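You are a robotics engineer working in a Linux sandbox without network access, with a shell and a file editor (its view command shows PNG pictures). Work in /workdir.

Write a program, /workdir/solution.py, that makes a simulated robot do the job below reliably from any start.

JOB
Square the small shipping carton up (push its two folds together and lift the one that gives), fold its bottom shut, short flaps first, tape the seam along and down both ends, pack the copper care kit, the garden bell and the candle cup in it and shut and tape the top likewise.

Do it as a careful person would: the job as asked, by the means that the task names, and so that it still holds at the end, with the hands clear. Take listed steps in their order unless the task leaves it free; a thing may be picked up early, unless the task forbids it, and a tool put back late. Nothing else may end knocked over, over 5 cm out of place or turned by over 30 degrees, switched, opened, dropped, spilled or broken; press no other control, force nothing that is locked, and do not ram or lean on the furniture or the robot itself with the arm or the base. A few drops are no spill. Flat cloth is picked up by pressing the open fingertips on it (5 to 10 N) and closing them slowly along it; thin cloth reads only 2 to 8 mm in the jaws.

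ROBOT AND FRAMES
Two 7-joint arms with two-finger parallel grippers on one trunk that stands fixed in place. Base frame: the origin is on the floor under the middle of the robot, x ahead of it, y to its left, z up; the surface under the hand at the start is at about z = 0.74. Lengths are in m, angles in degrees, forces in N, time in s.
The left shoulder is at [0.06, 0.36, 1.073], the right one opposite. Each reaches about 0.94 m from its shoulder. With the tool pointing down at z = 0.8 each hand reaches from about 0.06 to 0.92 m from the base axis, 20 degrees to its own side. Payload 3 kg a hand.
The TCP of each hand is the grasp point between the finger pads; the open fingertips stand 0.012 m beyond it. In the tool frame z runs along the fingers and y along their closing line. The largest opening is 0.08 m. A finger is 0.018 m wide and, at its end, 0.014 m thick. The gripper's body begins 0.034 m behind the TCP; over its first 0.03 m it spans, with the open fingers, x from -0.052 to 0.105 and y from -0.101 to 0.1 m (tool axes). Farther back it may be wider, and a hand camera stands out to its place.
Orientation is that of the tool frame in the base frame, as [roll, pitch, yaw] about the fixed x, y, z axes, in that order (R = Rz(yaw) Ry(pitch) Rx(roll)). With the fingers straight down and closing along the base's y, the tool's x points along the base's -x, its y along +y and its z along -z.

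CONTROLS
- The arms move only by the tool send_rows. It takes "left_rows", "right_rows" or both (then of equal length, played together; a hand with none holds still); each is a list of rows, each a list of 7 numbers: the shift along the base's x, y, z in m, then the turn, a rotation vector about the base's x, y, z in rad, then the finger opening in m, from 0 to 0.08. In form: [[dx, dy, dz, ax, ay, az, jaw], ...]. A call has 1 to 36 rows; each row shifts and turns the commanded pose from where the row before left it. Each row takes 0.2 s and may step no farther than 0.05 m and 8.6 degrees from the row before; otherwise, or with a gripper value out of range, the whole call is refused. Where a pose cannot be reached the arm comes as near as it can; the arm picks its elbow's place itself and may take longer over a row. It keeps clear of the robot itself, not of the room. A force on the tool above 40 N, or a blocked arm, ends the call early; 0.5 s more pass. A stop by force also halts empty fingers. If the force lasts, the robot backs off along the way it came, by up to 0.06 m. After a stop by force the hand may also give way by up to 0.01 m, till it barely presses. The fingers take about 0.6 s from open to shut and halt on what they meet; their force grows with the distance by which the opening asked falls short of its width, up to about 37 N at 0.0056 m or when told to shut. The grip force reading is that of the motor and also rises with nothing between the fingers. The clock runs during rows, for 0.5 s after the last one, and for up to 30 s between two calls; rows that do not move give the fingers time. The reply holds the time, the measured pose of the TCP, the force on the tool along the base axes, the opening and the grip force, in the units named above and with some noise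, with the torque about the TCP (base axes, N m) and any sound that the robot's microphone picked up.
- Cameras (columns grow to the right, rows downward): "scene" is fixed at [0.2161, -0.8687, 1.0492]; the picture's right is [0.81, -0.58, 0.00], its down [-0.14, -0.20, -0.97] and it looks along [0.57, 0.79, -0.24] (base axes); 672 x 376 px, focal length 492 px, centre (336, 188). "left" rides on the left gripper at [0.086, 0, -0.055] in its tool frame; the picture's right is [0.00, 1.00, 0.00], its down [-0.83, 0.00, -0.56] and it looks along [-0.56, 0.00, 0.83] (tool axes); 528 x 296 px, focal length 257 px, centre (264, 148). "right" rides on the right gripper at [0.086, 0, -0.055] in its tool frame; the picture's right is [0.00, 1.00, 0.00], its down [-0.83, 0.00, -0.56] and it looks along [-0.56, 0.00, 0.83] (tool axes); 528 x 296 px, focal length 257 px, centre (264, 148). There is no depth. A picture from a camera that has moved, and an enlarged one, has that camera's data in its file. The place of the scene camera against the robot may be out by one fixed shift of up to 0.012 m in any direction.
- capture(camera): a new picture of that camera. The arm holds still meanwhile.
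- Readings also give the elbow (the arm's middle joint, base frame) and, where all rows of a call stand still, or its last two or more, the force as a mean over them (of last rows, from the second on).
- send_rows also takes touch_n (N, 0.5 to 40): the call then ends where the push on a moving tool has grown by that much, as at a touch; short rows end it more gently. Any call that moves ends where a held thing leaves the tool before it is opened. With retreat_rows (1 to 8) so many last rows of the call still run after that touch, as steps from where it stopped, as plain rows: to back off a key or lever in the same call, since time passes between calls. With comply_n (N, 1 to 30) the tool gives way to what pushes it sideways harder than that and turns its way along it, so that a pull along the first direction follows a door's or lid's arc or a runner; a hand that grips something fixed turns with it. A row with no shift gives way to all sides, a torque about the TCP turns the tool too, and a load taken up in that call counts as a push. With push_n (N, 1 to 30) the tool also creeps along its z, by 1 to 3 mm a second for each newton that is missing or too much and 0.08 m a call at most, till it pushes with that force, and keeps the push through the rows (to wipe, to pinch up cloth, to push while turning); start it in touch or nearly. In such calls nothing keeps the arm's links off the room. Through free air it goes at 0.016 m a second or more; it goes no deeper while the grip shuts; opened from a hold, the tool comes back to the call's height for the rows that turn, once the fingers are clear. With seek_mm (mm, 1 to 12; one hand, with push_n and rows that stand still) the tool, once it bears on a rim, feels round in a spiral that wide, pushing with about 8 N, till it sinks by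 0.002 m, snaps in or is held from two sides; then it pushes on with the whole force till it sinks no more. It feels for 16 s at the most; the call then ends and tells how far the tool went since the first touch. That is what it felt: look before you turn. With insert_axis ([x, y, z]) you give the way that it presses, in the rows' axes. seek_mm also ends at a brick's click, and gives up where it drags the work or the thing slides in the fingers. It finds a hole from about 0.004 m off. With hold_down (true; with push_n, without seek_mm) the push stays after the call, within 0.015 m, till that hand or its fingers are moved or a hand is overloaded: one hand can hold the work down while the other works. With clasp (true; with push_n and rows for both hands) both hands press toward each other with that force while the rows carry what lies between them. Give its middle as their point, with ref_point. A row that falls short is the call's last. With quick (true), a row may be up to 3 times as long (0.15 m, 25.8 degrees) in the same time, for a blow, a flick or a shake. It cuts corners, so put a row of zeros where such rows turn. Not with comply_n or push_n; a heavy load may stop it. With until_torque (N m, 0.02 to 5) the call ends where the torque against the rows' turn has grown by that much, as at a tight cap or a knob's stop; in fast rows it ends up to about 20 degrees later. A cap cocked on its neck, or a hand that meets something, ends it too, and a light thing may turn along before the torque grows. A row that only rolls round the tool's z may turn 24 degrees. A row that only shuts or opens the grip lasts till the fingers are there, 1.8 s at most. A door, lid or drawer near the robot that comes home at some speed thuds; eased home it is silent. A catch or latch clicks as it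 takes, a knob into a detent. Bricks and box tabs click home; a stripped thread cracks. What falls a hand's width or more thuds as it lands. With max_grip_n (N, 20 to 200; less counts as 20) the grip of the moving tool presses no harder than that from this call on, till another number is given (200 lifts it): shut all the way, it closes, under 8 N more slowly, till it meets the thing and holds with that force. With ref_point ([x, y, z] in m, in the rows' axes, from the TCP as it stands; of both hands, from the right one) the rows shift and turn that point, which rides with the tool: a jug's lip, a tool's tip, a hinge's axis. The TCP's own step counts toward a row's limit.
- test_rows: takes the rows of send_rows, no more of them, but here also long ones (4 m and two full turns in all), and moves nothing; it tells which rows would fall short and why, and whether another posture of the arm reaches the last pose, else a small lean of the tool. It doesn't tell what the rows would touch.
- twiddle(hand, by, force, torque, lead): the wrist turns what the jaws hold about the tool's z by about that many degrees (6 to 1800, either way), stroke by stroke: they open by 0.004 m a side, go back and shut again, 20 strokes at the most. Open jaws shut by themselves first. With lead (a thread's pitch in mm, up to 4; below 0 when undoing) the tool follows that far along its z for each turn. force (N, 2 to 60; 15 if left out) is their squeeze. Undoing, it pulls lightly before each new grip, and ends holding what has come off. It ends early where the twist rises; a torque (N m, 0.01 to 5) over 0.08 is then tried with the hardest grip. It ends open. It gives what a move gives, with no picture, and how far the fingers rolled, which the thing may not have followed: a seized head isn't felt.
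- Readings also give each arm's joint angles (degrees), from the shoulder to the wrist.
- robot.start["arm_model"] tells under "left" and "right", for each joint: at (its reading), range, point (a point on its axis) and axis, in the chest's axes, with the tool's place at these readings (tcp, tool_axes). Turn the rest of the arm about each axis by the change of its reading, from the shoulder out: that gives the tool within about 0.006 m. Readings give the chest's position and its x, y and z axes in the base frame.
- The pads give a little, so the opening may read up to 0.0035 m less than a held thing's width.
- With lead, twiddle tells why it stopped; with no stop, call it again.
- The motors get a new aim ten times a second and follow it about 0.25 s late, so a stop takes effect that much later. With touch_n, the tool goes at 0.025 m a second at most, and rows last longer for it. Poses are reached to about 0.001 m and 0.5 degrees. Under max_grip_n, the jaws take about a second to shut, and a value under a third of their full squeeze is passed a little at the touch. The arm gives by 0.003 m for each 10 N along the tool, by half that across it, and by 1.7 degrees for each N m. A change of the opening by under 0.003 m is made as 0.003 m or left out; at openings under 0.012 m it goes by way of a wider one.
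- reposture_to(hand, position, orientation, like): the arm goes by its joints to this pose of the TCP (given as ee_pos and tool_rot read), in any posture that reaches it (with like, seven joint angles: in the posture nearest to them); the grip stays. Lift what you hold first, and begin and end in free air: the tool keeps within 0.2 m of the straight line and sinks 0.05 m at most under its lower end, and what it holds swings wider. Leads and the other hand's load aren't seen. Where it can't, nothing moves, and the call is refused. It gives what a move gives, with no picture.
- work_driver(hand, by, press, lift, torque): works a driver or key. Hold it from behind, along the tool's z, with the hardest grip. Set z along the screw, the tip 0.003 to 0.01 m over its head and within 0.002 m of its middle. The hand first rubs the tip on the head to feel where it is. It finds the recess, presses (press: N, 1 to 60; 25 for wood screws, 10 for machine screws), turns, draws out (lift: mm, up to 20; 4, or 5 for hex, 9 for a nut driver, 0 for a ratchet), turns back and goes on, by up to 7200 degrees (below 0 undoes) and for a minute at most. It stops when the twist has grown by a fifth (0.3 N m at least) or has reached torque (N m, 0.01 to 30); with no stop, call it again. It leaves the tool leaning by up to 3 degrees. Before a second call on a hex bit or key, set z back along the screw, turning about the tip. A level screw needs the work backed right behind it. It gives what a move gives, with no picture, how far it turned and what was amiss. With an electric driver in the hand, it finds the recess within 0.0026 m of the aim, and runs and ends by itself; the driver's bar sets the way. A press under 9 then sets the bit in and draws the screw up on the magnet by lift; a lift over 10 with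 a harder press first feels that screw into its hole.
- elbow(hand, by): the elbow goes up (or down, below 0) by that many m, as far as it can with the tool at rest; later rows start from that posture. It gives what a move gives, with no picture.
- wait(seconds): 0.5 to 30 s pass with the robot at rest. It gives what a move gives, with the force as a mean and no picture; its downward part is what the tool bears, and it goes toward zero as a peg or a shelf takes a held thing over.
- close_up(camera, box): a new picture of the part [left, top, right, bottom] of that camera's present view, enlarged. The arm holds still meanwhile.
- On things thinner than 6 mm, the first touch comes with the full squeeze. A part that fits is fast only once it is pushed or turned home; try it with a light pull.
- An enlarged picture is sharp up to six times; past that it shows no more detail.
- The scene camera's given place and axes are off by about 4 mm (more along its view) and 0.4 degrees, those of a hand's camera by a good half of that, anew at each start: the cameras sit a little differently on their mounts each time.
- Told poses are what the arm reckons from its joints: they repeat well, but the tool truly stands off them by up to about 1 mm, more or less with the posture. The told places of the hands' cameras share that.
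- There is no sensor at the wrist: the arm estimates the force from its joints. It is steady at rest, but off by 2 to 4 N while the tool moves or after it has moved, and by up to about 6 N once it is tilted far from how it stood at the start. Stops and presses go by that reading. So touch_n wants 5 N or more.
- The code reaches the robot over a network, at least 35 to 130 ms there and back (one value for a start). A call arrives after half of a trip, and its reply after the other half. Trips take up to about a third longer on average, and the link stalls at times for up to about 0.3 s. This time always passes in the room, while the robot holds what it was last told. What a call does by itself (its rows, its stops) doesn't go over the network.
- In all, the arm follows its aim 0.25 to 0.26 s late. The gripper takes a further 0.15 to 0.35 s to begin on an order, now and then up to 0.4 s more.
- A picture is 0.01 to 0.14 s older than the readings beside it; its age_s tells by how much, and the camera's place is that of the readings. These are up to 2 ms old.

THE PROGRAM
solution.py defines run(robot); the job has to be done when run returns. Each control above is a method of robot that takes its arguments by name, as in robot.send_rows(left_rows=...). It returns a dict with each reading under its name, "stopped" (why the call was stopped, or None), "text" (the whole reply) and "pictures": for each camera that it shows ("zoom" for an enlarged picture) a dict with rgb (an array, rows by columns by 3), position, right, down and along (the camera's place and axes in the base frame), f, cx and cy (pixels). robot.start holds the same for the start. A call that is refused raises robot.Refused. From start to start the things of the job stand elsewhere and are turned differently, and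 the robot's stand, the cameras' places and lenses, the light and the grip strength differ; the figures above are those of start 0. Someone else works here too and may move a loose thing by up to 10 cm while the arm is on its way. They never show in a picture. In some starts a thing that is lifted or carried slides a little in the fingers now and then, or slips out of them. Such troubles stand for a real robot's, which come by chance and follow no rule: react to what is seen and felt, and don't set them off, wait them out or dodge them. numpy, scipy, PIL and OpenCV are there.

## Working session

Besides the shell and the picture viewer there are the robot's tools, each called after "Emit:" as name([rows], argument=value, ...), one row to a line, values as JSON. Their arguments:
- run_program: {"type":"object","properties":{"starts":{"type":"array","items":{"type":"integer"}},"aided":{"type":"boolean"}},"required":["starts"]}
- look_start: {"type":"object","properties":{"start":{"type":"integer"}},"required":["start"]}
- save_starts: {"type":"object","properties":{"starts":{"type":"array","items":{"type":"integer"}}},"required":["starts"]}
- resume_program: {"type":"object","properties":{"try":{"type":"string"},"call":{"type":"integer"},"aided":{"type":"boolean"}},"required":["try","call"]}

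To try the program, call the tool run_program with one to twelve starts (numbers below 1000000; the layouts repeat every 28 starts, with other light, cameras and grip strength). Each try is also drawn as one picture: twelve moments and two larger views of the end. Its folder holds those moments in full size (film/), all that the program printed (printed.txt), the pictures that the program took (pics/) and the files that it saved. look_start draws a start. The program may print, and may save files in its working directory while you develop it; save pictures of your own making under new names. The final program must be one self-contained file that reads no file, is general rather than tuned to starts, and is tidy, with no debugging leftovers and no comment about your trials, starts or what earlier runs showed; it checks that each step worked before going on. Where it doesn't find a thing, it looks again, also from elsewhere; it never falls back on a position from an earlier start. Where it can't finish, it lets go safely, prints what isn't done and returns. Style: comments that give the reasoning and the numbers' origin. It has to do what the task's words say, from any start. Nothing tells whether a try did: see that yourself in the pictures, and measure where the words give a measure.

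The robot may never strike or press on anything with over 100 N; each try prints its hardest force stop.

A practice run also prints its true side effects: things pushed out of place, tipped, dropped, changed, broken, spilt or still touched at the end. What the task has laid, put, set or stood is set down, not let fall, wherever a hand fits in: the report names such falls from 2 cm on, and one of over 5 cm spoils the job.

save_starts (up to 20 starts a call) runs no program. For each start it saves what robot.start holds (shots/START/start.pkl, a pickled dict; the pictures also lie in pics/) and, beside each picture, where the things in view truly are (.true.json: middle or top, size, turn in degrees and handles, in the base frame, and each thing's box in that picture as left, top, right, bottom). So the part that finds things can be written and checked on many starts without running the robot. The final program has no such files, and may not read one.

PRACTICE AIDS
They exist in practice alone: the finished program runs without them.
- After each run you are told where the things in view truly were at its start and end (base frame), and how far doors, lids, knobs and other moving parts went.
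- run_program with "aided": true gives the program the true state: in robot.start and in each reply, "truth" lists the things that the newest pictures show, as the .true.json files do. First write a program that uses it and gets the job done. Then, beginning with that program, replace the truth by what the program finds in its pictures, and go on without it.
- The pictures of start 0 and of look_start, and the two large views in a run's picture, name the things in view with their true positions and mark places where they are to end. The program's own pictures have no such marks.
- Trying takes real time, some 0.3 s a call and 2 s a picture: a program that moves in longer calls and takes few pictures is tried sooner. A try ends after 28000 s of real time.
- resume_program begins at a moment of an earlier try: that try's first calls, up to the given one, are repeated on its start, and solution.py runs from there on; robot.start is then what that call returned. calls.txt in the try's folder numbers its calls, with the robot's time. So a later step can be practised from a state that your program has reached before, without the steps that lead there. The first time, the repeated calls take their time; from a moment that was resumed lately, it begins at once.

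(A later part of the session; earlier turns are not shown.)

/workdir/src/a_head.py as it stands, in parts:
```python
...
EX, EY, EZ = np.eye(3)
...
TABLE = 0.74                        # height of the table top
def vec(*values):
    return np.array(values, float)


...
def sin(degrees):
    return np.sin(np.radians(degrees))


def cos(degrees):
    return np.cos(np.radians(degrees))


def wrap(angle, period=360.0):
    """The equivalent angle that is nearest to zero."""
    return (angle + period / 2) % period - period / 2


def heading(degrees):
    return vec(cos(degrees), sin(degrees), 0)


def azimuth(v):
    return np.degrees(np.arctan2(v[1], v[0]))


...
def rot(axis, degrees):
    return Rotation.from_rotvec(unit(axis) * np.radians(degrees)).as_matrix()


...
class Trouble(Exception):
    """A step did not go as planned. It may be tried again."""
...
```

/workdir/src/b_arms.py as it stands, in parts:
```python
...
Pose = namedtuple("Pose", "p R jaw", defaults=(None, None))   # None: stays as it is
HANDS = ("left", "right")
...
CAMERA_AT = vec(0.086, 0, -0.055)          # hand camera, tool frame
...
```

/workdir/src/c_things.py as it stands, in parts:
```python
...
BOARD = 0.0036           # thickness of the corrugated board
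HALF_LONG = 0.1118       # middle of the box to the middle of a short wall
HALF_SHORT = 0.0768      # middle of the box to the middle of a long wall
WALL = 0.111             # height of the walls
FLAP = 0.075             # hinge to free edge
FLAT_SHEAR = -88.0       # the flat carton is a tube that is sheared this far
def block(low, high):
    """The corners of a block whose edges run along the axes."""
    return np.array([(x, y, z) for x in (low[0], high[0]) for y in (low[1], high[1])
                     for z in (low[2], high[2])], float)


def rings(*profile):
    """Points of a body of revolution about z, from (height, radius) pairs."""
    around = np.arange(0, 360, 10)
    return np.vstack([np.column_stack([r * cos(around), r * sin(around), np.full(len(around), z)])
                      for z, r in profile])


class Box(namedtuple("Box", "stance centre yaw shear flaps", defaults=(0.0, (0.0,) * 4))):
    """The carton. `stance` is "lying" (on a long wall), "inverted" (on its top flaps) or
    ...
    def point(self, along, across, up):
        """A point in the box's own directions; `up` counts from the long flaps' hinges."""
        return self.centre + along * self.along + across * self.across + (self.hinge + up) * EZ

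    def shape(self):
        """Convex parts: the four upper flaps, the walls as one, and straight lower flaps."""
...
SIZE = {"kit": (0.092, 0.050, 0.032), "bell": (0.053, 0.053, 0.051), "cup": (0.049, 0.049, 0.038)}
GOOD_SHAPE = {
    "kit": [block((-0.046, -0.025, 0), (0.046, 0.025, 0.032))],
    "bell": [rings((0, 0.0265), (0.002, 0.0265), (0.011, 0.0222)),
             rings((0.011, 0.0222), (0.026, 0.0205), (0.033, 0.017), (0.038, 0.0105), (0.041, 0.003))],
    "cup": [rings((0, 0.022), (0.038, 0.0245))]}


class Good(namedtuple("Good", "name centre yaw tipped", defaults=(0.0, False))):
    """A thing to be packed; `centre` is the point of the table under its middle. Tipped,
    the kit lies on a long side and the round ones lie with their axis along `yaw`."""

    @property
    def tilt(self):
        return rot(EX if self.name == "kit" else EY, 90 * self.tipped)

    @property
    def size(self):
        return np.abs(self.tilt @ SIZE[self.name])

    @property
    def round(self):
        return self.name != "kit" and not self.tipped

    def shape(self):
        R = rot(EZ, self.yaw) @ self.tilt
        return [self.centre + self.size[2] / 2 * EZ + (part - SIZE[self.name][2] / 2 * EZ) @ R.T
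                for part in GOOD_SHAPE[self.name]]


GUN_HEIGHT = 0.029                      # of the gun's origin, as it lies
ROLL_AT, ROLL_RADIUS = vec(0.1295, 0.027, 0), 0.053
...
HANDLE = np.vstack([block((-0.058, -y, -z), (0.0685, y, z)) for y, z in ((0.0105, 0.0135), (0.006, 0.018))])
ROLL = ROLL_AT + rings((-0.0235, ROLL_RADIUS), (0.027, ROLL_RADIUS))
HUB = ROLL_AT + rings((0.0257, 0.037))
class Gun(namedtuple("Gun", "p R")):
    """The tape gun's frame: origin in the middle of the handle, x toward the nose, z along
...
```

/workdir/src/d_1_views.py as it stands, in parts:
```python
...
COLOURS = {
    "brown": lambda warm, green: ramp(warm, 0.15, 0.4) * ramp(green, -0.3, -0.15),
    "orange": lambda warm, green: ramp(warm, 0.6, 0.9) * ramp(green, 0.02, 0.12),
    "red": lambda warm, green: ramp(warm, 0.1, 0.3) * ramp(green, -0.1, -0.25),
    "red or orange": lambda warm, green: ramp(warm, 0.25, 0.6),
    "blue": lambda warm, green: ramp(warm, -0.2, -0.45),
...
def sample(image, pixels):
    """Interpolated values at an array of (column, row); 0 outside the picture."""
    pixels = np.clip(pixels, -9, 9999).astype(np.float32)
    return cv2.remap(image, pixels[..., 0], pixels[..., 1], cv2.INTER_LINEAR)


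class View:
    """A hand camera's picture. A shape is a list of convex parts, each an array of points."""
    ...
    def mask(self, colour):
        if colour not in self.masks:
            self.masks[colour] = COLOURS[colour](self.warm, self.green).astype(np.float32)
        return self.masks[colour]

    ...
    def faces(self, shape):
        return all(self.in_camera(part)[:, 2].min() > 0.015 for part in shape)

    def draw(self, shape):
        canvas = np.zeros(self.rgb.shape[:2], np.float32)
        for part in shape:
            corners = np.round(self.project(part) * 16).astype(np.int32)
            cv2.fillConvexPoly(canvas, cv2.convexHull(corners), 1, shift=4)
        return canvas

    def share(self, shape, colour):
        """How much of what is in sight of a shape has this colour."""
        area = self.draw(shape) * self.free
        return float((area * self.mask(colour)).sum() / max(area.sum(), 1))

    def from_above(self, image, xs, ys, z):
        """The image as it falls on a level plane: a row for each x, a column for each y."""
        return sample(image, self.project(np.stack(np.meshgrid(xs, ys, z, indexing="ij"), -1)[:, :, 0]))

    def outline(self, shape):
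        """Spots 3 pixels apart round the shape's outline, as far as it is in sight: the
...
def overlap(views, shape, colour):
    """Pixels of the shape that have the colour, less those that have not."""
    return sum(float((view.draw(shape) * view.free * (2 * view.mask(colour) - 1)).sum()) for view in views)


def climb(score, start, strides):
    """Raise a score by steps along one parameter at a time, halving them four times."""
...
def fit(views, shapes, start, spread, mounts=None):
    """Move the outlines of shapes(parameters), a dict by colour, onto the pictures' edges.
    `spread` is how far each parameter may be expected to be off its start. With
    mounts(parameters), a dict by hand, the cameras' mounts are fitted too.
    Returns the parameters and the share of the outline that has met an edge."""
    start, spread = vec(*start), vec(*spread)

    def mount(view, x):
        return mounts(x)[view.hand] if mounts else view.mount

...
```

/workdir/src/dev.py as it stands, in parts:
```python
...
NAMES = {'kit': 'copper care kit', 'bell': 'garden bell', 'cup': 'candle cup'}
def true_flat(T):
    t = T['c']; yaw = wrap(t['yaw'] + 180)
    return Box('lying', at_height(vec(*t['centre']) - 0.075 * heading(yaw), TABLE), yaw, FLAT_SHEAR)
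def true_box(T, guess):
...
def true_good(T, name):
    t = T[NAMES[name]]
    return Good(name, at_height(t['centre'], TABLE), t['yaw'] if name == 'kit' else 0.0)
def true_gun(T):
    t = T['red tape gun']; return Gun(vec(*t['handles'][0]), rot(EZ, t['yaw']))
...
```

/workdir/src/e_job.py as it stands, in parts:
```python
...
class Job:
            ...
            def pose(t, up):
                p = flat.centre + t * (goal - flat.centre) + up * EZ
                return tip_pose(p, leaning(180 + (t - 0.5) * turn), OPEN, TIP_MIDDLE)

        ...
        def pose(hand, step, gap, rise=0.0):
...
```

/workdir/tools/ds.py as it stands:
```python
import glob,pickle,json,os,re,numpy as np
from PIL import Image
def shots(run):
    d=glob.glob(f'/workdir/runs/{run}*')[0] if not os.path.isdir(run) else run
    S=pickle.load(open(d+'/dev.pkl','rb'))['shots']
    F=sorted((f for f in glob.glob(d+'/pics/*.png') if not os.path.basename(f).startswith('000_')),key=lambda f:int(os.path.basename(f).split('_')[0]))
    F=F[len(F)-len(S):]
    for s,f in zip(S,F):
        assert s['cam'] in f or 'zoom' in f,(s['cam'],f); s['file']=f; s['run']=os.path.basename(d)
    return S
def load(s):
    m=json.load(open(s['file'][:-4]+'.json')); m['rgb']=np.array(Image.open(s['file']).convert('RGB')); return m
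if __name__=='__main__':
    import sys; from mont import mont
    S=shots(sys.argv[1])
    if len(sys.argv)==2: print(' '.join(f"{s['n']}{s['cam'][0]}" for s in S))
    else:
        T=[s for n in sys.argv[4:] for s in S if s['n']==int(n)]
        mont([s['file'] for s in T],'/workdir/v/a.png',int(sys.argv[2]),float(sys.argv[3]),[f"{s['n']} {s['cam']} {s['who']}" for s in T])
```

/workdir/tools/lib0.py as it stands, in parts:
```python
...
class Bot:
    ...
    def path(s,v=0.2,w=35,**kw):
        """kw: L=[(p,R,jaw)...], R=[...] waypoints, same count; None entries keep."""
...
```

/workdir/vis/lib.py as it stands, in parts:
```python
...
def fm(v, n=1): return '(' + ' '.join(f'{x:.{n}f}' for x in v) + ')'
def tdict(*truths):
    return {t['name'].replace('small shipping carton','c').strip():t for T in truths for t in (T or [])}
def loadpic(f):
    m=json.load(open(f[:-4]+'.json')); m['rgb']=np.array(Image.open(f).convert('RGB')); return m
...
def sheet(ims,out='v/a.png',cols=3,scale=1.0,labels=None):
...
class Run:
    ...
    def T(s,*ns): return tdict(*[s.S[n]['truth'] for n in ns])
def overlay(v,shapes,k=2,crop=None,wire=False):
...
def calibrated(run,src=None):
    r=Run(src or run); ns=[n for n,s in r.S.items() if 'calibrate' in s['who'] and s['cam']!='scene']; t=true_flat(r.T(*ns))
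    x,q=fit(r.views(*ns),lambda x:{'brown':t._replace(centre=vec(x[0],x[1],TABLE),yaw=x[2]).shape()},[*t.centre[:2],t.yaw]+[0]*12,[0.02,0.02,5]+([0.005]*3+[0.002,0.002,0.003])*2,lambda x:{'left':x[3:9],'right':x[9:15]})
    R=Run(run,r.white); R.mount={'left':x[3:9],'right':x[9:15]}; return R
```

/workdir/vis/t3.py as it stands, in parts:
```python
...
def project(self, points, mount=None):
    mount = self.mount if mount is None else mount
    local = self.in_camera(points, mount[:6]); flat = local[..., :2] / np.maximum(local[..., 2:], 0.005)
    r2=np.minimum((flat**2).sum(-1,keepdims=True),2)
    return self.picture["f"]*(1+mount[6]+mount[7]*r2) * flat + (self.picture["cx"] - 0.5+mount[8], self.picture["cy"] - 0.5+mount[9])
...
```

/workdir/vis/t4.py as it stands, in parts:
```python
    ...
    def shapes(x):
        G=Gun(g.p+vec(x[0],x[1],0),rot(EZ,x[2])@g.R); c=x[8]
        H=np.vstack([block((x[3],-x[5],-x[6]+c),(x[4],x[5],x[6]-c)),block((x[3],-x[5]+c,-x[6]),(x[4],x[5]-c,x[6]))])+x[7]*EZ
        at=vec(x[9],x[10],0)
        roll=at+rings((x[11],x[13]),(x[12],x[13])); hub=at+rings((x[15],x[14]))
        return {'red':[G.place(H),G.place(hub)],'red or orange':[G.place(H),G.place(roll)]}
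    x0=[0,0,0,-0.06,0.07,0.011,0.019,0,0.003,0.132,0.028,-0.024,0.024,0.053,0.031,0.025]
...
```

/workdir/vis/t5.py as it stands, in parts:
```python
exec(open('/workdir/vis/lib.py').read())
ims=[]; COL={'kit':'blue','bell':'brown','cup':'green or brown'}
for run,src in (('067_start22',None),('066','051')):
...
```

View /workdir/v/a.png

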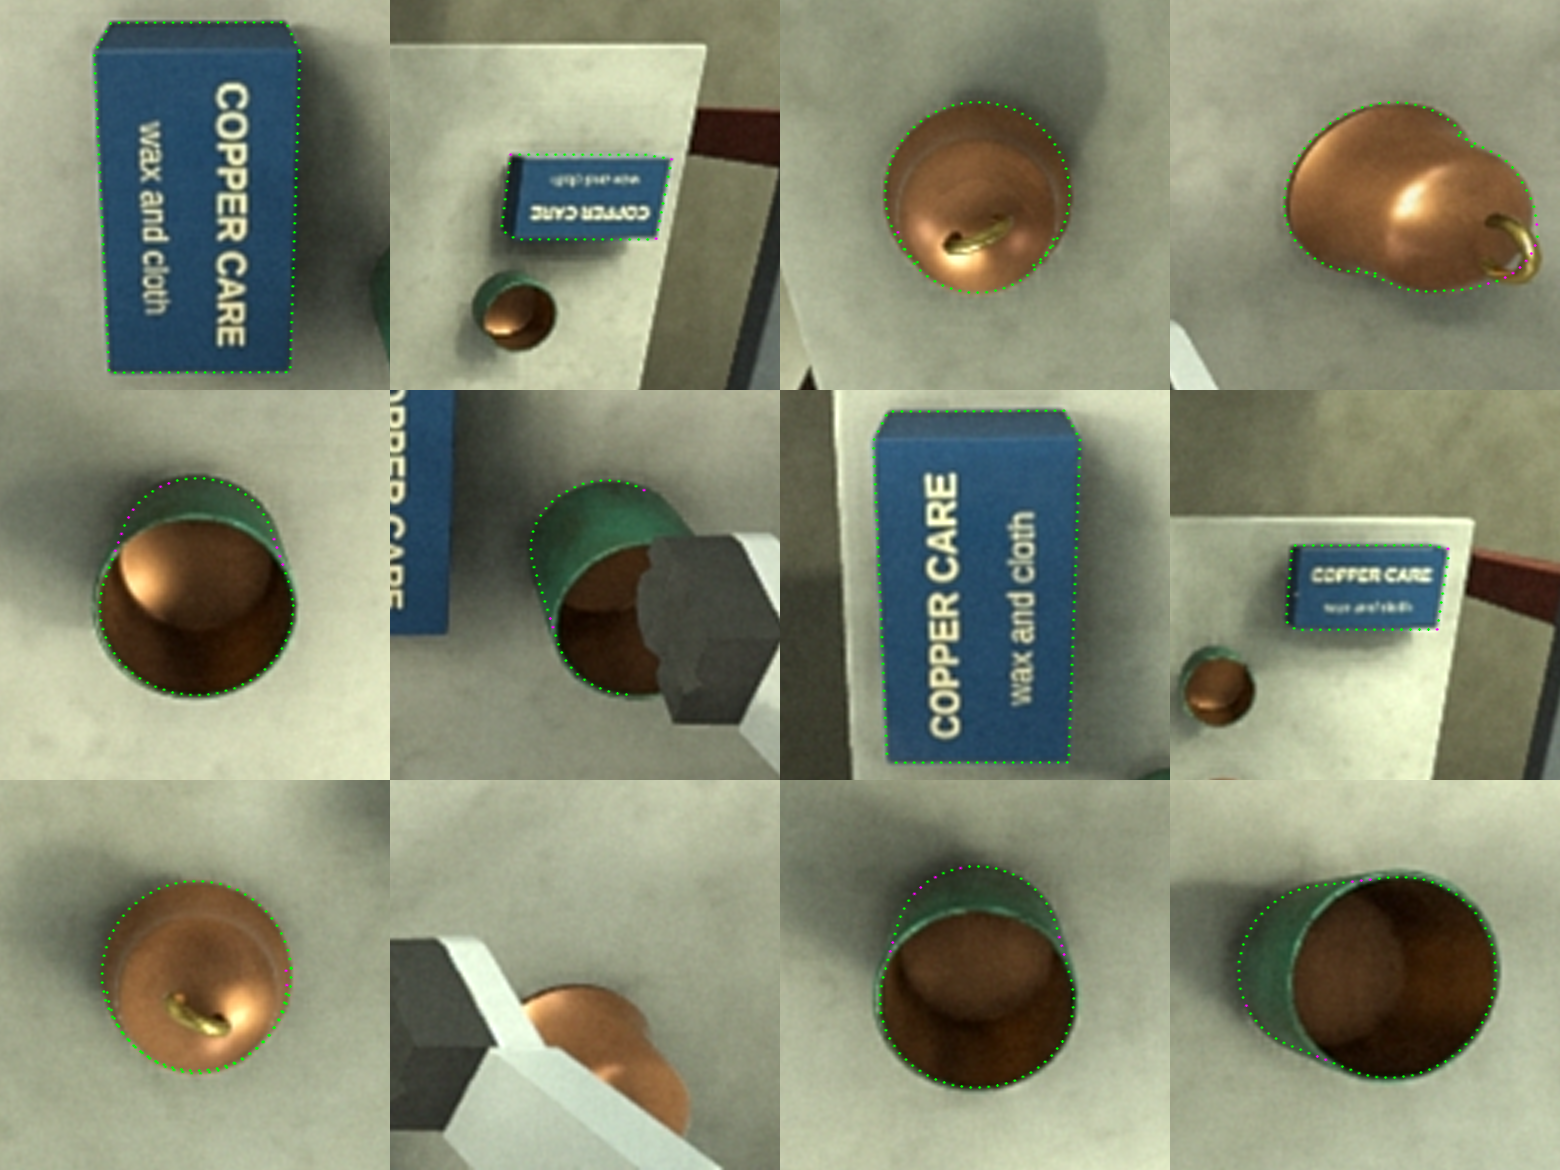

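```bash
cd /workdir && python3 - <<'E'
s=open('/workdir/src/c_things.py').read()
a=s.index('GOOD_SHAPE = {'); b=s.index('class Good(')
s=s[:a]+'''GOOD_SHAPE = {
    "kit": [block((-0.045, -0.0247, 0), (0.045, 0.0247, 0.033))],
    "bell": [rings((0, 0.0263), (0.002, 0.0263), (0.011, 0.0225)),
             rings((0.011, 0.0225), (0.024, 0.0205), (0.032, 0.016), (0.038, 0.0107), (0.041, 0.003))],
    "cup": [rings((0, 0.0225), (0.038, 0.0233))]}


'''+s[b:]
open('/workdir/src/c_things.py','w').write(s)
E
cat > src/d_2_eyes.py <<'E'


# ---------------------------------------------------------------------------------------
# Finding the things
# ---------------------------------------------------------------------------------------
GOOD_COLOUR = {"kit": "blue", "bell": "brown", "cup": "green or brown"}
CELL = 0.004                                   # of the maps of the table
MAP_X = np.arange(0.44, 0.96, CELL)            # up to the leaflet, whose drawings are brown too
MAP_Y = np.arange(-0.85, 0.52, CELL)


def disc(radius):
    """A kernel that averages a map over a disc."""
    steps = np.arange(-int(radius / CELL), int(radius / CELL) + 1) * CELL
    inside = (np.hypot(*np.meshgrid(steps, steps)) <= radius).astype(np.float32)
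    return inside / inside.sum()


def peaks(response, count):
    """The places on the table of a map's highest peaks, at least 40 mm apart."""
    response, places = response.copy(), []
    for _ in range(count):
        row, column = np.unravel_index(np.argmax(response), response.shape)
        if response[row, column] < 0.15:
            break
        places.append(vec(MAP_X[row], MAP_Y[column], TABLE))
        cv2.circle(response, (int(column), int(row)), int(0.04 / CELL), 0, -1)
    return places


def colour_map(views, colour, height):
    """Where the views show a colour at this height over the table."""
    def total(image_of):
        return sum(view.from_above(image_of(view), MAP_X, MAP_Y, TABLE + height) for view in views)
    return total(lambda view: view.free * view.mask(colour)) / np.maximum(total(lambda view: view.free), 1)


def moved(thing, x):
    return thing._replace(centre=vec(x[0], x[1], TABLE), yaw=x[2])


class Eyes:
    """Each find_ method returns a thing as it is seen now, or raises Trouble."""

    def __init__(self, robot, arms):
        self.robot, self.arms = robot, arms
        self.mount = {hand: np.zeros(6) for hand in HANDS}
        self.white = {}

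    def shoot(self, *hands):
        views = []
        for hand in hands:
            picture = self.robot.capture(camera=hand)["pictures"][hand]
            if hand not in self.white:
                self.white[hand] = self.table_colour(View(hand, picture, self.arms.pose(hand), 1.0, self.mount[hand]))
            views.append(View(hand, picture, self.arms.pose(hand), self.white[hand], self.mount[hand]))
        return views

    @staticmethod
    def table_colour(view):
        """Each camera has its own colour cast, which its first picture of the table shows."""
        xs, ys = np.arange(0.6, 0.87, 0.01), np.arange(-0.6, 0.26, 0.01)
        free, warm, rgb = (view.from_above(image, xs, ys, TABLE) for image in (view.free, view.warm, view.rgb))
        bare = (free > 0.9) & (warm < np.percentile(warm[free > 0.9], 20) + 0.25)
        return np.median(rgb[bare] / rgb[bare][:, 1:2], axis=0) * np.median(rgb[bare][:, 1])

    @staticmethod
    def find_table(view):
        """The near edge (x) and the left edge (y), where the pale top drops into the dark."""
        def edge(places, brightness):
            return places[3:-3][np.argmax(np.median(brightness[6:] - brightness[:-6], axis=1))]

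        xs, ys = np.arange(0.43, 0.64, 0.002), np.arange(0.56, 0.2, -0.002)
        brightness = np.exp(view.light)
        near = edge(xs, view.from_above(brightness, xs, np.arange(-0.1, 0.2, 0.005), TABLE))
        return near, edge(ys, view.from_above(brightness, np.arange(near + 0.02, 0.86, 0.005), ys, TABLE).T)

    # ----- carton ----------------------------------------------------------------------
    def find_flat(self, views):
        brown = colour_map(views, "brown", 0.01) - colour_map(views, "orange", 0.01)
        for place in peaks(cv2.filter2D(brown, -1, disc(0.15)), 1):
            guess = Box("lying", place, 90.0, FLAT_SHEAR)
            rough = max((climb(lambda x: overlap(views, moved(guess, x).shape(), "brown"),
                               (*place[:2], yaw), (0.03, 0.03, 16)) for yaw in (45, 90, 135)),
                        key=lambda x: overlap(views, moved(guess, x).shape(), "brown"))
            # The dark slots between the upper layer's flaps are 35 mm off the middle,
            # away from the fold that gives.
            flat = moved(guess, rough)
            if self.slots(views, flat._replace(yaw=flat.yaw + 180)) > self.slots(views, flat):
                flat = flat._replace(yaw=wrap(flat.yaw + 180))
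            x, met = fit(views, lambda x: {"brown": moved(flat, x).shape()}, (*flat.centre[:2], flat.yaw), (0.02, 0.02, 5))
            if met > 0.4 and max(view.share(moved(flat, x).shape(), "brown") for view in views) > 0.95:
                return moved(flat, x)
        raise Trouble("the flat carton is not in sight")

    @staticmethod
    def slots(views, flat):
        """How much darker than the board the darkest line near the slots' place is."""
        across = np.r_[-0.12:-0.065:0.005, 0.065:0.12:0.005][None, :, None]
        points = flat.centre + 0.009 * EZ + np.arange(0.02, 0.05, 0.001)[:, None, None] * flat.along + across * flat.across
        lines = [sample(view.light, view.project(points)).mean(axis=1) for view in views]
        return max(np.median(line) - line.min() for line in lines)

    def calibrate(self, views, flat):
        """Fit the cameras' mounts together with the flat carton, seen from several sides.
        The mounts are known to be off by about 0.25 degrees and 2 to 3 mm."""
        def mounts(x):
            return {"left": x[3:9], "right": x[9:]}

        x, met = fit(views, lambda x: {"brown": moved(flat, x).shape()}, np.r_[flat.centre[:2], flat.yaw, np.zeros(12)],
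                     [0.02, 0.02, 5] + [0.005, 0.005, 0.005, 0.002, 0.002, 0.003] * 2, mounts)
        if met < 0.7:
            raise Trouble("the pictures of the flat carton do not agree")
        self.mount = mounts(x)
        return moved(flat, x)

    def find_box(self, views, guess, search=True):
        """Without `search` the box has to be within a centimetre of the guess."""
        def box(x):
            return moved(guess, x)._replace(shear=x[3], flaps=tuple(x[4:]))

        def score(x):
            # A flap inside the others' outline is taken to be as expected.
            return overlap(views, box(x).shape(), "brown") - 3 * np.abs(x[4:] - guess.flaps).sum()

        x = np.r_[guess.centre[:2], guess.yaw, guess.shear, guess.flaps]
        standing = guess.stance != "lying"
        if search:
            x = climb(score, x, (0.04, 0.04, 16, 4 if standing else 24, 0, 0, 0, 0))
            for index in range(4, 8) if standing else ():
                trials = [np.where(np.arange(8) == index, angle, x) for angle in (x[index], *range(-90, 100, 10))]
                x = max(trials, key=score)
            x = climb(score, x, (0.008, 0.008, 4, 4, 0, 0, 0, 0))
        x, met = fit(views, lambda x: {"brown": box(x).shape()}, x, [0.01, 0.01, 4, 4] + [12 if standing else 2] * 4)
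        self.met = met
        if met < 0.5:
            raise Trouble("the box is not as expected")
        return box(x)

    @staticmethod
    def has_moved(views, box):
        """Whether a place 2 cm or more away explains the pictures clearly better."""
        views = [view for view in views if view.faces(box.shape())]

        def score(x):
            return overlap(views, moved(box, x).shape(), "brown")

        here = np.r_[box.centre[:2], box.yaw]
        best = climb(score, here, (0.04, 0.04, 0))
        return np.linalg.norm(best - here) > 0.02 and score(best) - score(here) > 0.05 * abs(score(best))

    @staticmethod
    def short_flap_angles(views, box):
        """Folded short flaps lie inside the box's outline. Their free edges are sought
        as the step from their lit top to the dark inside."""
        angles = np.arange(66.0, 125)
        found = []
        for end in (1, -1):
            slanted = box.across * cos(box.shear) + box.along * sin(box.shear)
            inward = -end * np.cross(slanted, EZ)
            hinge = box.point(end * HALF_LONG, 0, -BOARD) + np.linspace(-0.06, 0.06, 25)[:, None] * slanted
            directions = (sin(angles)[:, None] * inward + cos(angles)[:, None] * EZ)[:, None]
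            steps, counts = 0, 0
            for view in views:
                # The long flap and wall on the camera's side hide a part.
                side = np.sign((view.position - box.centre) @ box.across)
                wall = block((-HALF_LONG, side * HALF_SHORT, -WALL), (HALF_LONG, side * HALF_SHORT, 0))
                clear = view.free * (1 - view.draw([box.shape()[2 if side > 0 else 3],
                                                    np.array([box.point(*corner) for corner in wall])]))
                on, off = (view.project(hinge + (FLAP + beyond) * directions) for beyond in (-0.005, 0.005))
                seen = sample(clear, on) * sample(clear, off)
                steps += (seen * np.clip(sample(view.light, on) - sample(view.light, off), -0.5, 1)).sum(axis=1)
                counts += seen.sum(axis=1)
            response = steps / np.maximum(counts, 8)
            strong = np.maximum(response - 0.6 * response.max(), 0)
            found.append(float(strong @ angles / strong.sum()) if response.max() > 0.15 else 0.0)
        return found

    # ----- goods -----------------------------------------------------------------------
    def find_good(self, name, views, guess=None):
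        """Near the guess if there is one, else anywhere on the table."""
        colour = GOOD_COLOUR[name]
        if guess is None:
            chart = colour_map(views, colour, 0.02)
            response = 1.6 * cv2.filter2D(chart, -1, disc(0.024)) - 2 * cv2.filter2D(chart, -1, disc(0.06))
            places = peaks(response, 4)
            tiers = [[Good(name, place, yaw, tipped) for place in places for yaw in yaws] for tipped, yaws in
                     ((False, (0, 60, 120) if name == "kit" else (0,)), (True, range(0, 360, 60)))]
        else:
            tiers = [[guess]]
        best, top = None, 0.5
        for tier in tiers:
            for start in tier:
                good, rating = self.rate_good(views, start)
                if rating > top + 0.1 * good.tipped:
                    best, top = good, rating
            if top > 0.75:
                break
        self.met = top
        if best is None:
            raise Trouble(f"the {name} is not in sight")
        return best

    @staticmethod
    def rate_good(views, start):
        colour = GOOD_COLOUR[start.name]
        turn = 0 if start.round else 16
        x = climb(lambda x: overlap(views, moved(start, x).shape(), colour), (*start.centre[:2], start.yaw), (0.008, 0.008, turn))
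        x, met = fit(views, lambda x: {colour: moved(start, x).shape()}, x, (0.01, 0.01, max(turn, 0.001)))
        good = moved(start, x)
        # Seen from above, bell and cup are both copper discs; the cup's wall adds green.
        areas = [view.draw(good.shape()) * view.free for view in views]
        green = sum((area * view.green).sum() for area, view in zip(areas, views)) / max(np.sum(areas), 1)
        Eyes.green = green
        if good.name != "kit" and (green > 0.015) != (good.name == "cup"):
            return good, 0.0
        return good, met * min(1.0, max(view.share(good.shape(), colour) for view in views) / 0.7)

    # ----- tape gun --------------------------------------------------------------------
    def find_gun(self, views):
        """The gun as it lies on the table. Its red hub is found first, then its handle."""
        def gun(x):
            return Gun(vec(x[0], x[1], TABLE + GUN_HEIGHT) - rot(EZ, x[2]) @ ROLL_AT, rot(EZ, x[2]))

        def shapes(x):
            handle, hub, roll = (gun(x).place(part) for part in (HANDLE, HUB, ROLL))
            return {"red": [handle, hub], "red or orange": [handle, roll]}

        def score(x):
            return overlap(views, shapes(x)["red"], "red")

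        for place in peaks(cv2.filter2D(colour_map(views, "red", 0.055), -1, disc(0.035)), 2):
            x = max((vec(*place[:2], yaw) for yaw in range(-180, 180, 6)), key=score)
            x, met = fit(views, shapes, climb(score, x, (0.008, 0.008, 4)), (0.01, 0.01, 5))
            self.met = met
            if met > 0.5:
                return gun(x)
        raise Trouble("the tape gun is not in sight")
E
cat > vis/t6.py <<'E'
exec(open('/workdir/vis/lib.py').read())
E=Eyes(None,None)
def pose_from(m):
    C=np.array([m['right'],m['down'],m['along']]).T; T=np.array([[0,1,0],[-0.829,0,-0.559],[-0.559,0,0.829]]).T; R=C@T.T
    return Pose(vec(*m['position'])-R@CAMERA_AT,R,0.08)
def mk(f,white):
    m=loadpic(f); h='left' if 'left' in f else 'right'
    if h not in white: white[h]=E.table_colour(View(h,m,pose_from(m),1.0,np.zeros(6)))
    return View(h,m,pose_from(m),white[h],np.zeros(6))
def tr(f,*a):
    try: return f(*a)
    except Trouble as e: return None
if __name__=='__main__':
  for d in sorted(glob.glob('runs/049_*')):
    k=d.split('start')[1]; T={}
    for f in glob.glob(f'shots/{k}/pics/*.true.json'):
        t=json.load(open(f)); T.update(tdict(t if isinstance(t,list) else t['things']))
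    w={}; V=[mk(d+'/pics/002_left.png',w),mk(d+'/pics/003_right.png',w)]; t0=time.time()
    out=[k,fm(E.find_table(V[0]),3)]
    f=tr(E.find_flat,V); t=true_flat(T); out+=['flat',f and fm(np.r_[(f.centre-t.centre)[:2]*1000,f.yaw-t.yaw])+fm([E.slots(V,f),E.slots(V,f._replace(yaw=f.yaw+180))],2)]
    g=tr(E.find_gun,V); t=true_gun(T) if 'red tape gun' in T else g; out+=['gun',g and fm(np.r_[(g.p-t.p)[:2]*1000,azimuth(g.R[:,0])-azimuth(t.R[:,0]),E.met])]
    for v in V: v.free*=1-v.draw(f.shape())
    for name in SIZE:
        g=tr(E.find_good,name,V[:1]); t=true_good(T,name) if NAMES[name] in T else g
        if g: m=E.met; E.rate_good(V[:1],g)
        out+=[name,g and fm(np.r_[(g.centre-t.centre)[:2]*1000,wrap(g.yaw-t.yaw,180)],0)+f'{"T"*g.tipped} {m:.2f}'+(f' g{E.green:.3f}' if name!='kit' else '')]
    print(*out,f'{time.time()-t0:.1f}s')
E
python3 vis/t6.py
```

```text
0 (0.508 0.304) flat (-3.5 0.3 -0.2)(0.78 0.07) gun (0.0 0.0 0.0 0.9) kit (1 3 1) 0.98 bell (-0 3 -0) 1.00 g-0.014 cup (-1 3 -0) 0.97 g0.112 0.5s
13 (0.554 0.350) flat (-0.5 -0.4 -0.0)(1.23 0.01) gun (0.0 0.0 0.0 0.9) kit (-6 2 2) 0.92 bell (-4 3 0) 1.00 g-0.015 cup (-3 2 -0) 0.97 g0.086 0.5s
15 (0.504 0.296) flat (-4.8 -2.0 0.1)(1.38 0.01) gun (0.0 0.0 0.0 1.0) kit (-4 -4 -0)T 0.82 bell (-6 -3 -0) 1.00 g-0.020 cup (-5 -5 0) 0.97 g0.084 0.6s
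17 (0.504 0.302) flat (0.4 -3.2 -0.1)(0.96 0.02) gun None kit (0 -1 -0) 0.98 bell (-0 -2 -0) 0.97 g-0.013 cup (1 0 -0) 1.00 g0.115 0.5s
21 (0.510 0.452) flat (2.0 -0.3 -0.1)(0.77 0.01) gun (0.0 0.0 0.0 0.9) kit (5 2 0) 0.92 bell (5 3 0) 1.00 g-0.024 cup (3 3 -0) 0.97 g0.069 0.4s
22 (0.506 0.396) flat (1.8 0.3 0.5)(0.65 0.01) gun (4.0 0.6 0.5 0.8) kit (-6 -2 0) 0.64 bell (-2 -1 0) 1.00 g-0.021 cup (-3 -2 0) 0.97 g0.060 0.6sTraceback (most recent call last):
  File "/workdir/vis/t6.py", line 20, in <module>
    f=tr(E.find_flat,V); t=true_flat(T); out+=['flat',f and fm(np.r_[(f.centre-t.centre)[:2]*1000,f.yaw-t.yaw])+fm([E.slots(V,f),E.slots(V,f._replace(yaw=f.yaw+180))],2)]
                           ~~~~~~~~~^^^
  File "<string>", line 3, in true_flat
KeyError: 'c'
```

```bash
cd /workdir && python3 - <<'E'
s=open('vis/t6.py').read()
s=s.replace("    w={}; V=","    if os.path.exists(d+'/truth.json'):\n        for x in json.load(open(d+'/truth.json')): T.update(tdict(x if isinstance(x,list) else (x.get('truth') if 'truth' in x else [x])))\n    w={}; V=")
s=s.replace("t=true_flat(T);","t=true_flat(T) if 'c' in T else f;")
open('vis/t6.py','w').write(s)
E
python3 vis/t6.py | tail -7; cat > vis/t7.py <<'E'
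__name__='x'; exec(open('/workdir/vis/t6.py').read())
ims=[]
for k in (15,22):
    w={}; v=mk(f'runs/049_start{k}/pics/002_left.png',w); g=E.find_good('kit',[v]); g,q=E.rate_good([v],g._replace(tipped=False)); print(q, v.share(g.shape(),'blue'))
    ims.append(overlay(v,{'blue':g.shape()},4,(400,296))); v.picture['rgb']=np.dstack([(v.mask('blue')*255).astype(np.uint8)]*3); ims.append(overlay(v,{'blue':g.shape()},4,(400,296)))
v=mk(f'runs/049_start17/pics/003_right.png',{}); ims+=[v.picture['rgb'],(v.mask('red')*255).astype(np.uint8)]
sheet(ims,cols=2)
E
python3 vis/t7.py
```

```text
22 (0.506 0.396) flat (1.8 0.3 0.5)(0.65 0.01) gun (4.0 0.6 0.5 0.8) kit (-6 -2 0) 0.64 bell (-2 -1 0) 1.00 g-0.021 cup (-3 -2 0) 0.97 g0.060 0.6s
25 (0.508 0.344) flat (0.0 0.0 0.0)(0.57 0.01) gun (0.0 0.0 0.0 0.9) kit (1 -4 0) 0.93 bell (-0 -6 0) 1.00 g-0.009 cup (0 -5 0) 0.93 g0.113 0.4s
26 (0.510 0.298) flat (-2.6 -1.3 -1.0)(0.77 0.02) gun (-4.0 -0.7 0.3 0.9) kit (3 -3 -1) 1.00 bell (4 -3 0) 1.00 g-0.020 cup (3 -4 -0) 0.97 g0.102 0.4s
3 (0.554 0.348) flat (-5.9 1.2 -0.4)(1.18 0.01) gun (-5.3 1.1 0.3 0.9) kit (-2 -2 0) 0.90 bell (-3 -2 0) 1.00 g-0.014 cup (-2 -2 -0) 1.00 g0.096 0.4s
5 (0.456 0.446) flat (-0.1 -0.5 -0.3)(1.84 0.01) gun (-0.9 -1.5 0.4 1.0) kit (-3 -4 0) 0.65 bell (0 -0 -0) 1.00 g-0.010 cup (1 -2 -0) 0.80 g0.067 0.6s
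7 (0.556 0.390) flat (-3.0 -3.1 -0.2)(0.97 0.01) gun (-2.4 -2.2 0.3 0.9) kit (-1 -9 -0) 0.98 bell (-2 -6 -0) 1.00 g-0.013 cup (-1 -8 0) 0.97 g0.101 0.4s
9 (0.504 0.402) flat (-1.2 1.7 -0.1)(0.88 0.01) gun (0.6 0.7 0.4 0.9) kit (-2 3 1) 0.98 bell (-2 4 -0) 1.00 g-0.019 cup (-2 2 0) 1.00 g0.052 0.4s
0.6622421217488719 0.6696003675460815
0.6382212416423653 0.5916483402252197
```

View /workdir/v/a.png

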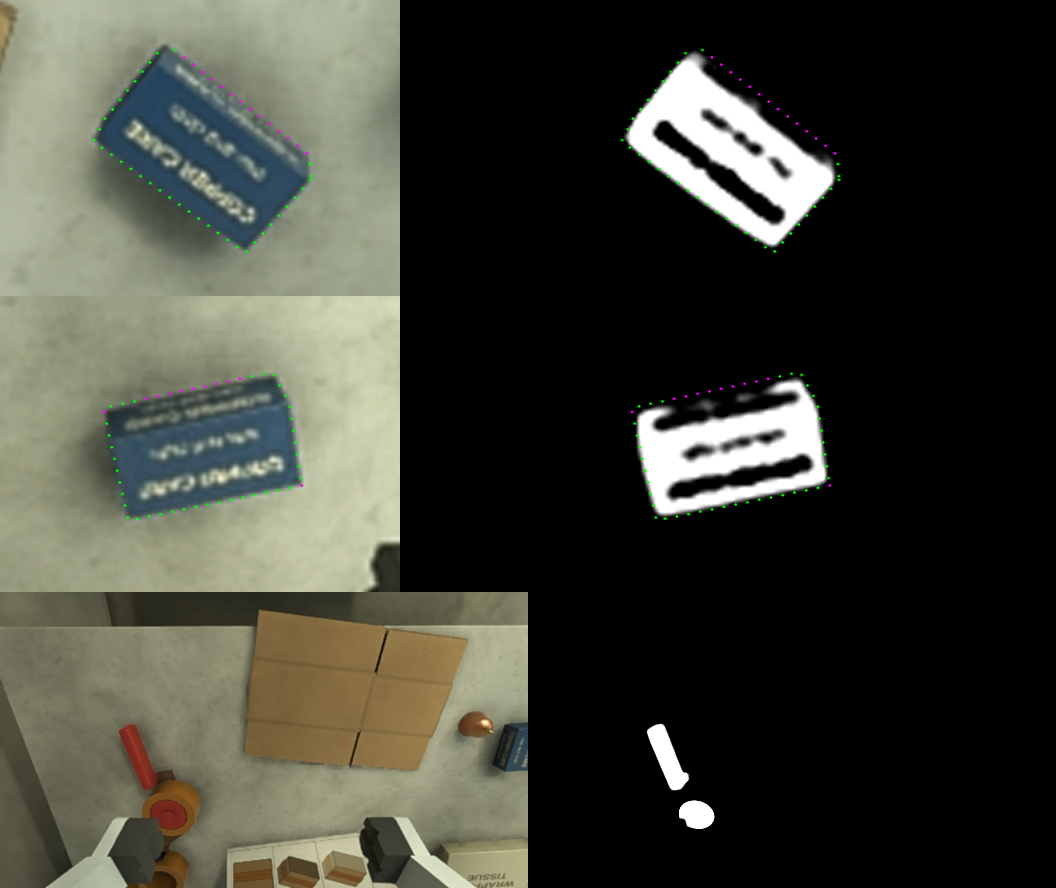

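```bash
cd /workdir && python3 - <<'E'
s=open('src/d_1_views.py').read()
s=s.replace('''            self.masks[colour] = COLOURS[colour](self.warm, self.green).astype(np.float32)
''','''            mask = self.masks[colour] = COLOURS[colour](self.warm, self.green).astype(np.float32)
            if colour == "blue":       # fill in the kit's white lettering
                for patch in cv2.findContours(np.uint8(mask > 0.9), cv2.RETR_EXTERNAL, cv2.CHAIN_APPROX_SIMPLE)[0]:
                    cv2.fillConvexPoly(mask, cv2.convexHull(patch), 1)
''')
open('src/d_1_views.py','w').write(s)
E
python3 vis/t6.py | grep -o 'kit.*bell' | tr '\n' ' '; cat > vis/t8.py <<'E'
exec(open('/workdir/vis/lib.py').read())
E=Eyes(None,None); rng=np.random.default_rng(int(sys.argv[1]) if len(sys.argv)>1 else 0); BIG=len(sys.argv)>2
def stance(i,who): return 'lying' if i==4 or (i==5 and 'look' not in who) else 'inverted' if i<10 or (i==10 and 'look' not in who) else 'upright'
def pairs(r,pat):
    S=list(r.S.values())
    for a,b in zip(S,S[1:]):
        if a['cam']=='left' and b['cam']=='right' and b['n']==a['n']+1 and re.match(pat,a['who']): yield a,b
import re
def truth_at(r,a,b):
    ns=[n for n in r.S if a['n']<=n<=b['n']+1]; T=r.T(*ns)
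    if 'c' not in T: return None
    i=int(a['step'].split()[0]); st=stance(i,a['who']); yaw=90 if abs(wrap(T['c']['yaw']-90,180))<45 else 0
    old=r.T(*[n for n in r.S if b['n']<n<=b['n']+5]); T={**{k:v for k,v in old.items() if 'flap' in k},**T}
    return true_box(T,Box(st,vec(0.68,-0.1,TABLE),yaw,0,(np.nan,)*4))
if __name__=='__main__':
  for run,src in (('067_start22',None),('067_start17',None),('066','051')):
    r=calibrated(run,src); print(run)
    for a,b in pairs(r,'look_at_box'):
        t=truth_at(r,a,b)
        if t is None: continue
        tf=np.nan_to_num(t.flaps,nan=90.0 if t.flaps[2]>30 else 0.0)
        d=heading(rng.uniform(0,360))*(0.1 if BIG else 0.012)
        g=t._replace(centre=t.centre+d,yaw=t.yaw+rng.uniform(-1,1)*(20 if BIG else 4),shear=t.shear+rng.uniform(-4,4),flaps=tuple(tf+rng.uniform(-10,10,4)*(t.stance!='lying')))
        V=r.views(a['n'],b['n']); t0=time.time()
        try: f=E.find_box(V,g)
        except Trouble: print(a['n'],'FAIL',E.met); continue
        sf=fm(E.short_flap_angles(V,f),0) if tf[0]>60 and tf[2]<30 else ''
        print(a['n'],a['step'][:2],fm(np.r_[(f.centre-t.centre)[:2]*1000,f.yaw-t.yaw,f.shear-t.shear]),fm(t.flaps,0),fm(f.flaps,0),sf,f'{E.met:.2f} {time.time()-t0:.1f}s')
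E
echo; python3 vis/t8.py
```

```text
kit (1 3 1) 0.98 bell kit (-6 2 2) 1.00 bell kit (-4 -4 -0)T 0.82 bell kit (0 -1 -0) 0.98 bell kit (5 2 0) 0.92 bell kit (-5 -2 0) 0.94 bell kit (1 -4 -0) 0.94 bell kit (3 -3 -1) 1.00 bell kit (-2 -2 0) 0.94 bell kit (-2 -4 1) 0.81 bell kit (-2 -9 -0) 0.98 bell kit (-2 3 1) 0.98 bell 
067_start22
79 4  (0.2 1.2 0.0 0.2) (-0 0 0 0) (0 1 1 -0)  0.97 0.1s
93 5  (0.3 0.2 0.4 -0.1) (-0 0 0 0) (-0 1 -1 0)  0.90 0.2s
104 6  (0.9 0.5 -0.0 -0.2) (92 97 0 0) (93 95 -1 1) (91 95) 0.85 0.2s
116 7  (-0.0 0.1 0.5 0.2) (92 97 0 -1) (98 95 -0 -1) (94 93) 0.88 0.2s
127 8  (0.1 0.7 0.2 0.3) (92 97 53 53) (86 86 55 54)  0.97 0.2s
175 9  (0.3 1.0 0.2 0.0) (92 97 90 90) (102 94 87 91)  0.92 0.2s
188 10 (0.4 0.9 0.4 0.2) (0 -0 1 0) (1 0 2 1)  0.98 0.2s
197 11 (0.4 0.6 0.4 0.2) (0 -0 -61 -60) (1 -1 -62 -62)  0.95 0.1s
247 12 (0.7 0.8 0.4 0.1) (0 -0 -61 -60) (1 -2 -62 -62)  0.94 0.2s
262 13 (0.1 0.8 0.3 0.2) (0 -0 -7 -7) (1 0 -7 -7)  0.94 0.1s
274 14 (0.9 0.1 0.2 -0.3) (0 -0 -7 -6) (1 1 -8 -5)  0.92 0.2s
285 15 (1.0 0.2 -0.2 -0.1) (96 95 -7 -6) (103 97 -8 -5) (95 94) 0.92 0.1s
297 16 (0.2 0.9 0.8 0.3) (96 94 -7 -6) (107 87 -7 -6) (107 87) 0.95 0.1s
308 17 (0.1 0.8 0.3 -0.0) (96 94 40 42) (107 104 42 46)  0.94 0.1s
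358 18 (0.0 1.4 0.7 0.1) (96 94 90 90) (86 101 101 87)  0.96 0.1s
067_start17
68 4  (1.2 0.1 0.1 -0.0) (-0 -0 0 0) (1 0 0 -0)  0.98 0.1s
82 5  (1.3 0.5 -0.2 -0.3) (-0 -0 0 0) (0 0 0 -0)  0.92 0.2s
93 6  (1.7 0.2 0.6 0.0) (97 93 0 0) (107 96 -1 0) (95 93) 0.93 0.2s
105 7  (1.0 -0.2 0.1 0.1) (96 93 0 -1) (94 95 -11 -1) (99 88) 0.85 0.2s
116 8  (0.8 -0.3 0.0 0.1) (96 93 53 52) (103 95 53 53)  0.95 0.2s
066
161 9  (0.1 0.8 0.1 0.3) (nan 96 90 90) (86 94 97 85)  0.90 0.2s
174 10 (0.6 0.5 0.3 0.2) (0 -0 1 1) (1 0 2 1)  0.98 0.1s
183 11 (0.8 0.6 0.2 0.3) (0 -0 -60 -60) (1 -0 -61 -61)  0.94 0.2s
232 12 (0.9 -0.5 0.2 0.3) (0 -0 -60 -60) (1 -2 -61 -61)  0.95 0.1s
247 13 (0.4 0.7 0.2 0.3) (0 -0 -7 -7) (1 0 -7 -6)  0.93 0.1s
259 14 (1.2 0.2 0.1 -0.2) (0 -0 -7 -6) (1 1 4 -5)  0.93 0.2s
270 15 (0.8 -0.0 -0.1 0.1) (95 94 -7 -6) (90 95 -8 -5) (94 94) 0.97 0.2s
282 16 (-0.2 -0.1 -0.1 -0.0) (95 94 -7 -6) (97 86 -7 -6) (103 86) 0.98 0.2s
293 17 (-0.6 0.3 0.2 -0.2) (95 94 41 42) (98 86 42 44)  0.95 0.2s
341 18 (0.3 0.3 0.5 -0.2) (95 94 90 90) (104 86 85 92)  0.94 0.1s
```

```bash
cd /workdir && sed -i 's/for beyond in (-0.005, 0.005))/for beyond in (-0.003, 0.003))/; s/response - 0.6 \* response.max()/response - 0.75 * response.max()/' src/d_2_eyes.py && python3 vis/t8.py 1 big | awk '{print}' | cut -c1-110; cat > vis/t9.py <<'E'
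__name__='x'; exec(open('/workdir/vis/t8.py').read())
for run,src in (('067_start22',None),('066','051')):
    r=calibrated(run,src); print(run); last=None
    for a,b in pairs(r,'.*'):
        V=r.views(a['n'],b['n'])
        if a['who'].startswith('look_at_box') or a['who'].startswith('square'):
            t=truth_at(r,a,b); last=t._replace(flaps=tuple(np.nan_to_num(t.flaps,nan=90.0 if t.flaps[2]>30 else 0.0)))
            if a['who'].startswith('look'): continue
        if last is None or a['who'].startswith(('survey','calib')): continue
        hits=[E.has_moved(V,last._replace(centre=last.centre+d*heading(az))) for d in (0.03,0.07) for az in (0,90,180,270)]
        print(a['n'],a['who'][:12],[v.faces(last.shape()) for v in V],E.has_moved(V,last),''.join('x' if h else '.' for h in hits),end=' | ')
    print()
E
python3 vis/t9.py | sed 's/True/T/g; s/False/F/g'
```

```text
067_start22
79 4  (0.2 1.2 0.0 0.2) (-0 0 0 0) (0 1 1 -0)  0.97 0.1s
93 5  (0.3 0.2 0.4 -0.1) (-0 0 0 0) (0 1 -2 0)  0.91 0.2s
104 6  (0.9 0.4 -0.0 -0.2) (92 97 0 0) (91 93 -1 1) (91 95) 0.85 0.2s
116 7  (-0.0 0.1 0.5 0.3) (92 97 0 -1) (105 102 -0 -1) (94 93) 0.88 0.2s
127 8  (0.2 0.7 0.2 0.3) (92 97 53 53) (86 100 55 54)  0.97 0.2s
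175 9  (0.2 0.9 0.2 -0.0) (92 97 90 90) (86 86 89 99)  0.93 0.2s
188 10 (0.4 0.9 0.4 0.2) (0 -0 1 0) (1 0 2 1)  0.98 0.1s
197 11 (0.3 0.6 0.4 0.2) (0 -0 -61 -60) (1 -0 -62 -61)  0.94 0.1s
247 12 (0.7 0.8 0.4 0.1) (0 -0 -61 -60) (1 -1 -62 -62)  0.94 0.2s
262 13 (0.2 0.8 0.3 0.2) (0 -0 -7 -7) (1 -0 -7 -7)  0.95 0.2s
274 14 (0.9 -0.0 0.2 -0.4) (0 -0 -7 -6) (1 1 -8 -5)  0.92 0.1s
285 15 (1.0 0.2 -0.1 -0.2) (96 95 -7 -6) (101 92 -8 -5) (95 97) 0.92 0.2s
297 16 (-0.0 0.8 0.8 0.2) (96 94 -7 -6) (92 92 -7 -6) (100 88) 0.96 0.1s
308 17 (-0.0 0.8 0.3 0.0) (96 94 40 42) (87 93 42 45)  0.94 0.1s
358 18 (0.2 1.3 0.8 0.0) (96 94 90 90) (96 102 96 99)  0.96 0.1s
067_start17
68 4  (1.2 0.1 0.1 -0.0) (-0 -0 0 0) (1 0 0 -0)  0.98 0.1s
82 5  (1.3 0.5 -0.2 -0.3) (-0 -0 0 0) (0 0 0 -0)  0.92 0.2s
93 6  (1.7 0.2 0.6 -0.1) (97 93 0 0) (102 92 -1 0) (95 92) 0.92 0.2s
105 7  (1.0 -0.2 0.1 0.1) (96 93 0 -1) (95 89 -11 -1) (98 89) 0.86 0.2s
116 8  (0.8 -0.3 -0.0 0.0) (96 93 53 52) (99 101 53 53)  0.95 0.2s
066
161 9  (-0.0 0.7 0.0 0.0) (nan 96 90 90) (83 96 91 86)  0.89 0.2s
174 10 (0.6 0.5 0.4 0.2) (0 -0 1 1) (1 0 2 1)  0.98 0.1s
183 11 (0.9 0.6 0.1 0.2) (0 -0 -60 -60) (1 -1 -61 -61)  0.95 0.2s
232 12 (0.8 -0.5 0.2 0.3) (0 -0 -60 -60) (1 -1 -61 -61)  0.96 0.2s
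247 13 (0.3 0.7 0.2 0.3) (0 -0 -7 -7) (1 0 -7 -6)  0.92 0.2s
259 14 (1.2 0.2 0.0 -0.2) (0 -0 -7 -6) (1 1 -8 -5)  0.97 0.1s
270 15 (0.8 -0.1 -0.1 0.0) (95 94 -7 -6) (93 106 -8 -5) (94 93) 0.97 0.1s
282 16 (-0.2 -0.2 -0.1 0.1) (95 94 -7 -6) (95 99 -7 -6) (99 88) 0.98 0.1s
293 17 (-0.6 0.3 0.2 -0.2) (95 94 41 42) (87 95 42 44)  0.94 0.1s
341 18 (0.2 0.4 0.4 0.0) (95 94 90 90) (98 86 98 87)  0.95 0.1s
067_start22
66 square:596 [T, T] F xxxxxxxx | 82 turn_between [T, T] F xxxxxxxx | 96 fold_short_f [T, T] F xxxxxxxx | 107 swivel:679 [T, T] F xxxxxxxx | 119 fold_long_fl [T, T] F xxxxxxxx | 130 hold_seam:77 [T, T] F xxxxxxxx | 134 hold_seam:77 [T, T] F xxxxxxxx | 178 turn_between [T, T] F xxxxxxxx | 191 spread_long_ [T, T] F xxxxxxxx | 207 pack:875 [T, T] F xxxxxxxx | 223 pack:875 [T, T] F xxxxxxxx | 238 pack:875 [T, T] F xxxxxxxx | 250 raise_long_f [T, T] F xxxxxxxx | 255 raise_long_f [T, T] F xxxxxxxx | 265 swivel:679 [T, T] F xxxxxxxx | 277 fold_short_f [T, T] F xxxxxxxx | 288 swivel:679 [T, T] F xxxxxxxx | 300 fold_long_fl [T, T] F xxxxxxxx | 311 hold_seam:77 [T, T] F xxxxxxxx | 315 hold_seam:77 [T, T] F xxxxxxxx | 
066
164 turn_between [T, T] F xxxxxxxx | 177 spread_long_ [T, T] F xxxxxxxx | 193 pack:875 [T, T] F xxxxxxxx | 208 pack:875 [T, T] F xxxxxxxx | 223 pack:875 [T, T] F xxxxxxxx | 235 raise_long_f [T, T] F xxxxxxxx | 240 raise_long_f [T, T] F xxxxxxxx | 250 swivel:679 [T, T] F xxxxxxxx | 262 fold_short_f [T, T] F xxxxxxxx | 273 swivel:679 [T, T] F xxxxxxxx | 285 fold_long_fl [T, T] F xxxxxxxx | 296 hold_seam:77 [T, T] F xx.xxxxx | 300 hold_seam:77 [T, T] F xxxxxxxx | 
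```

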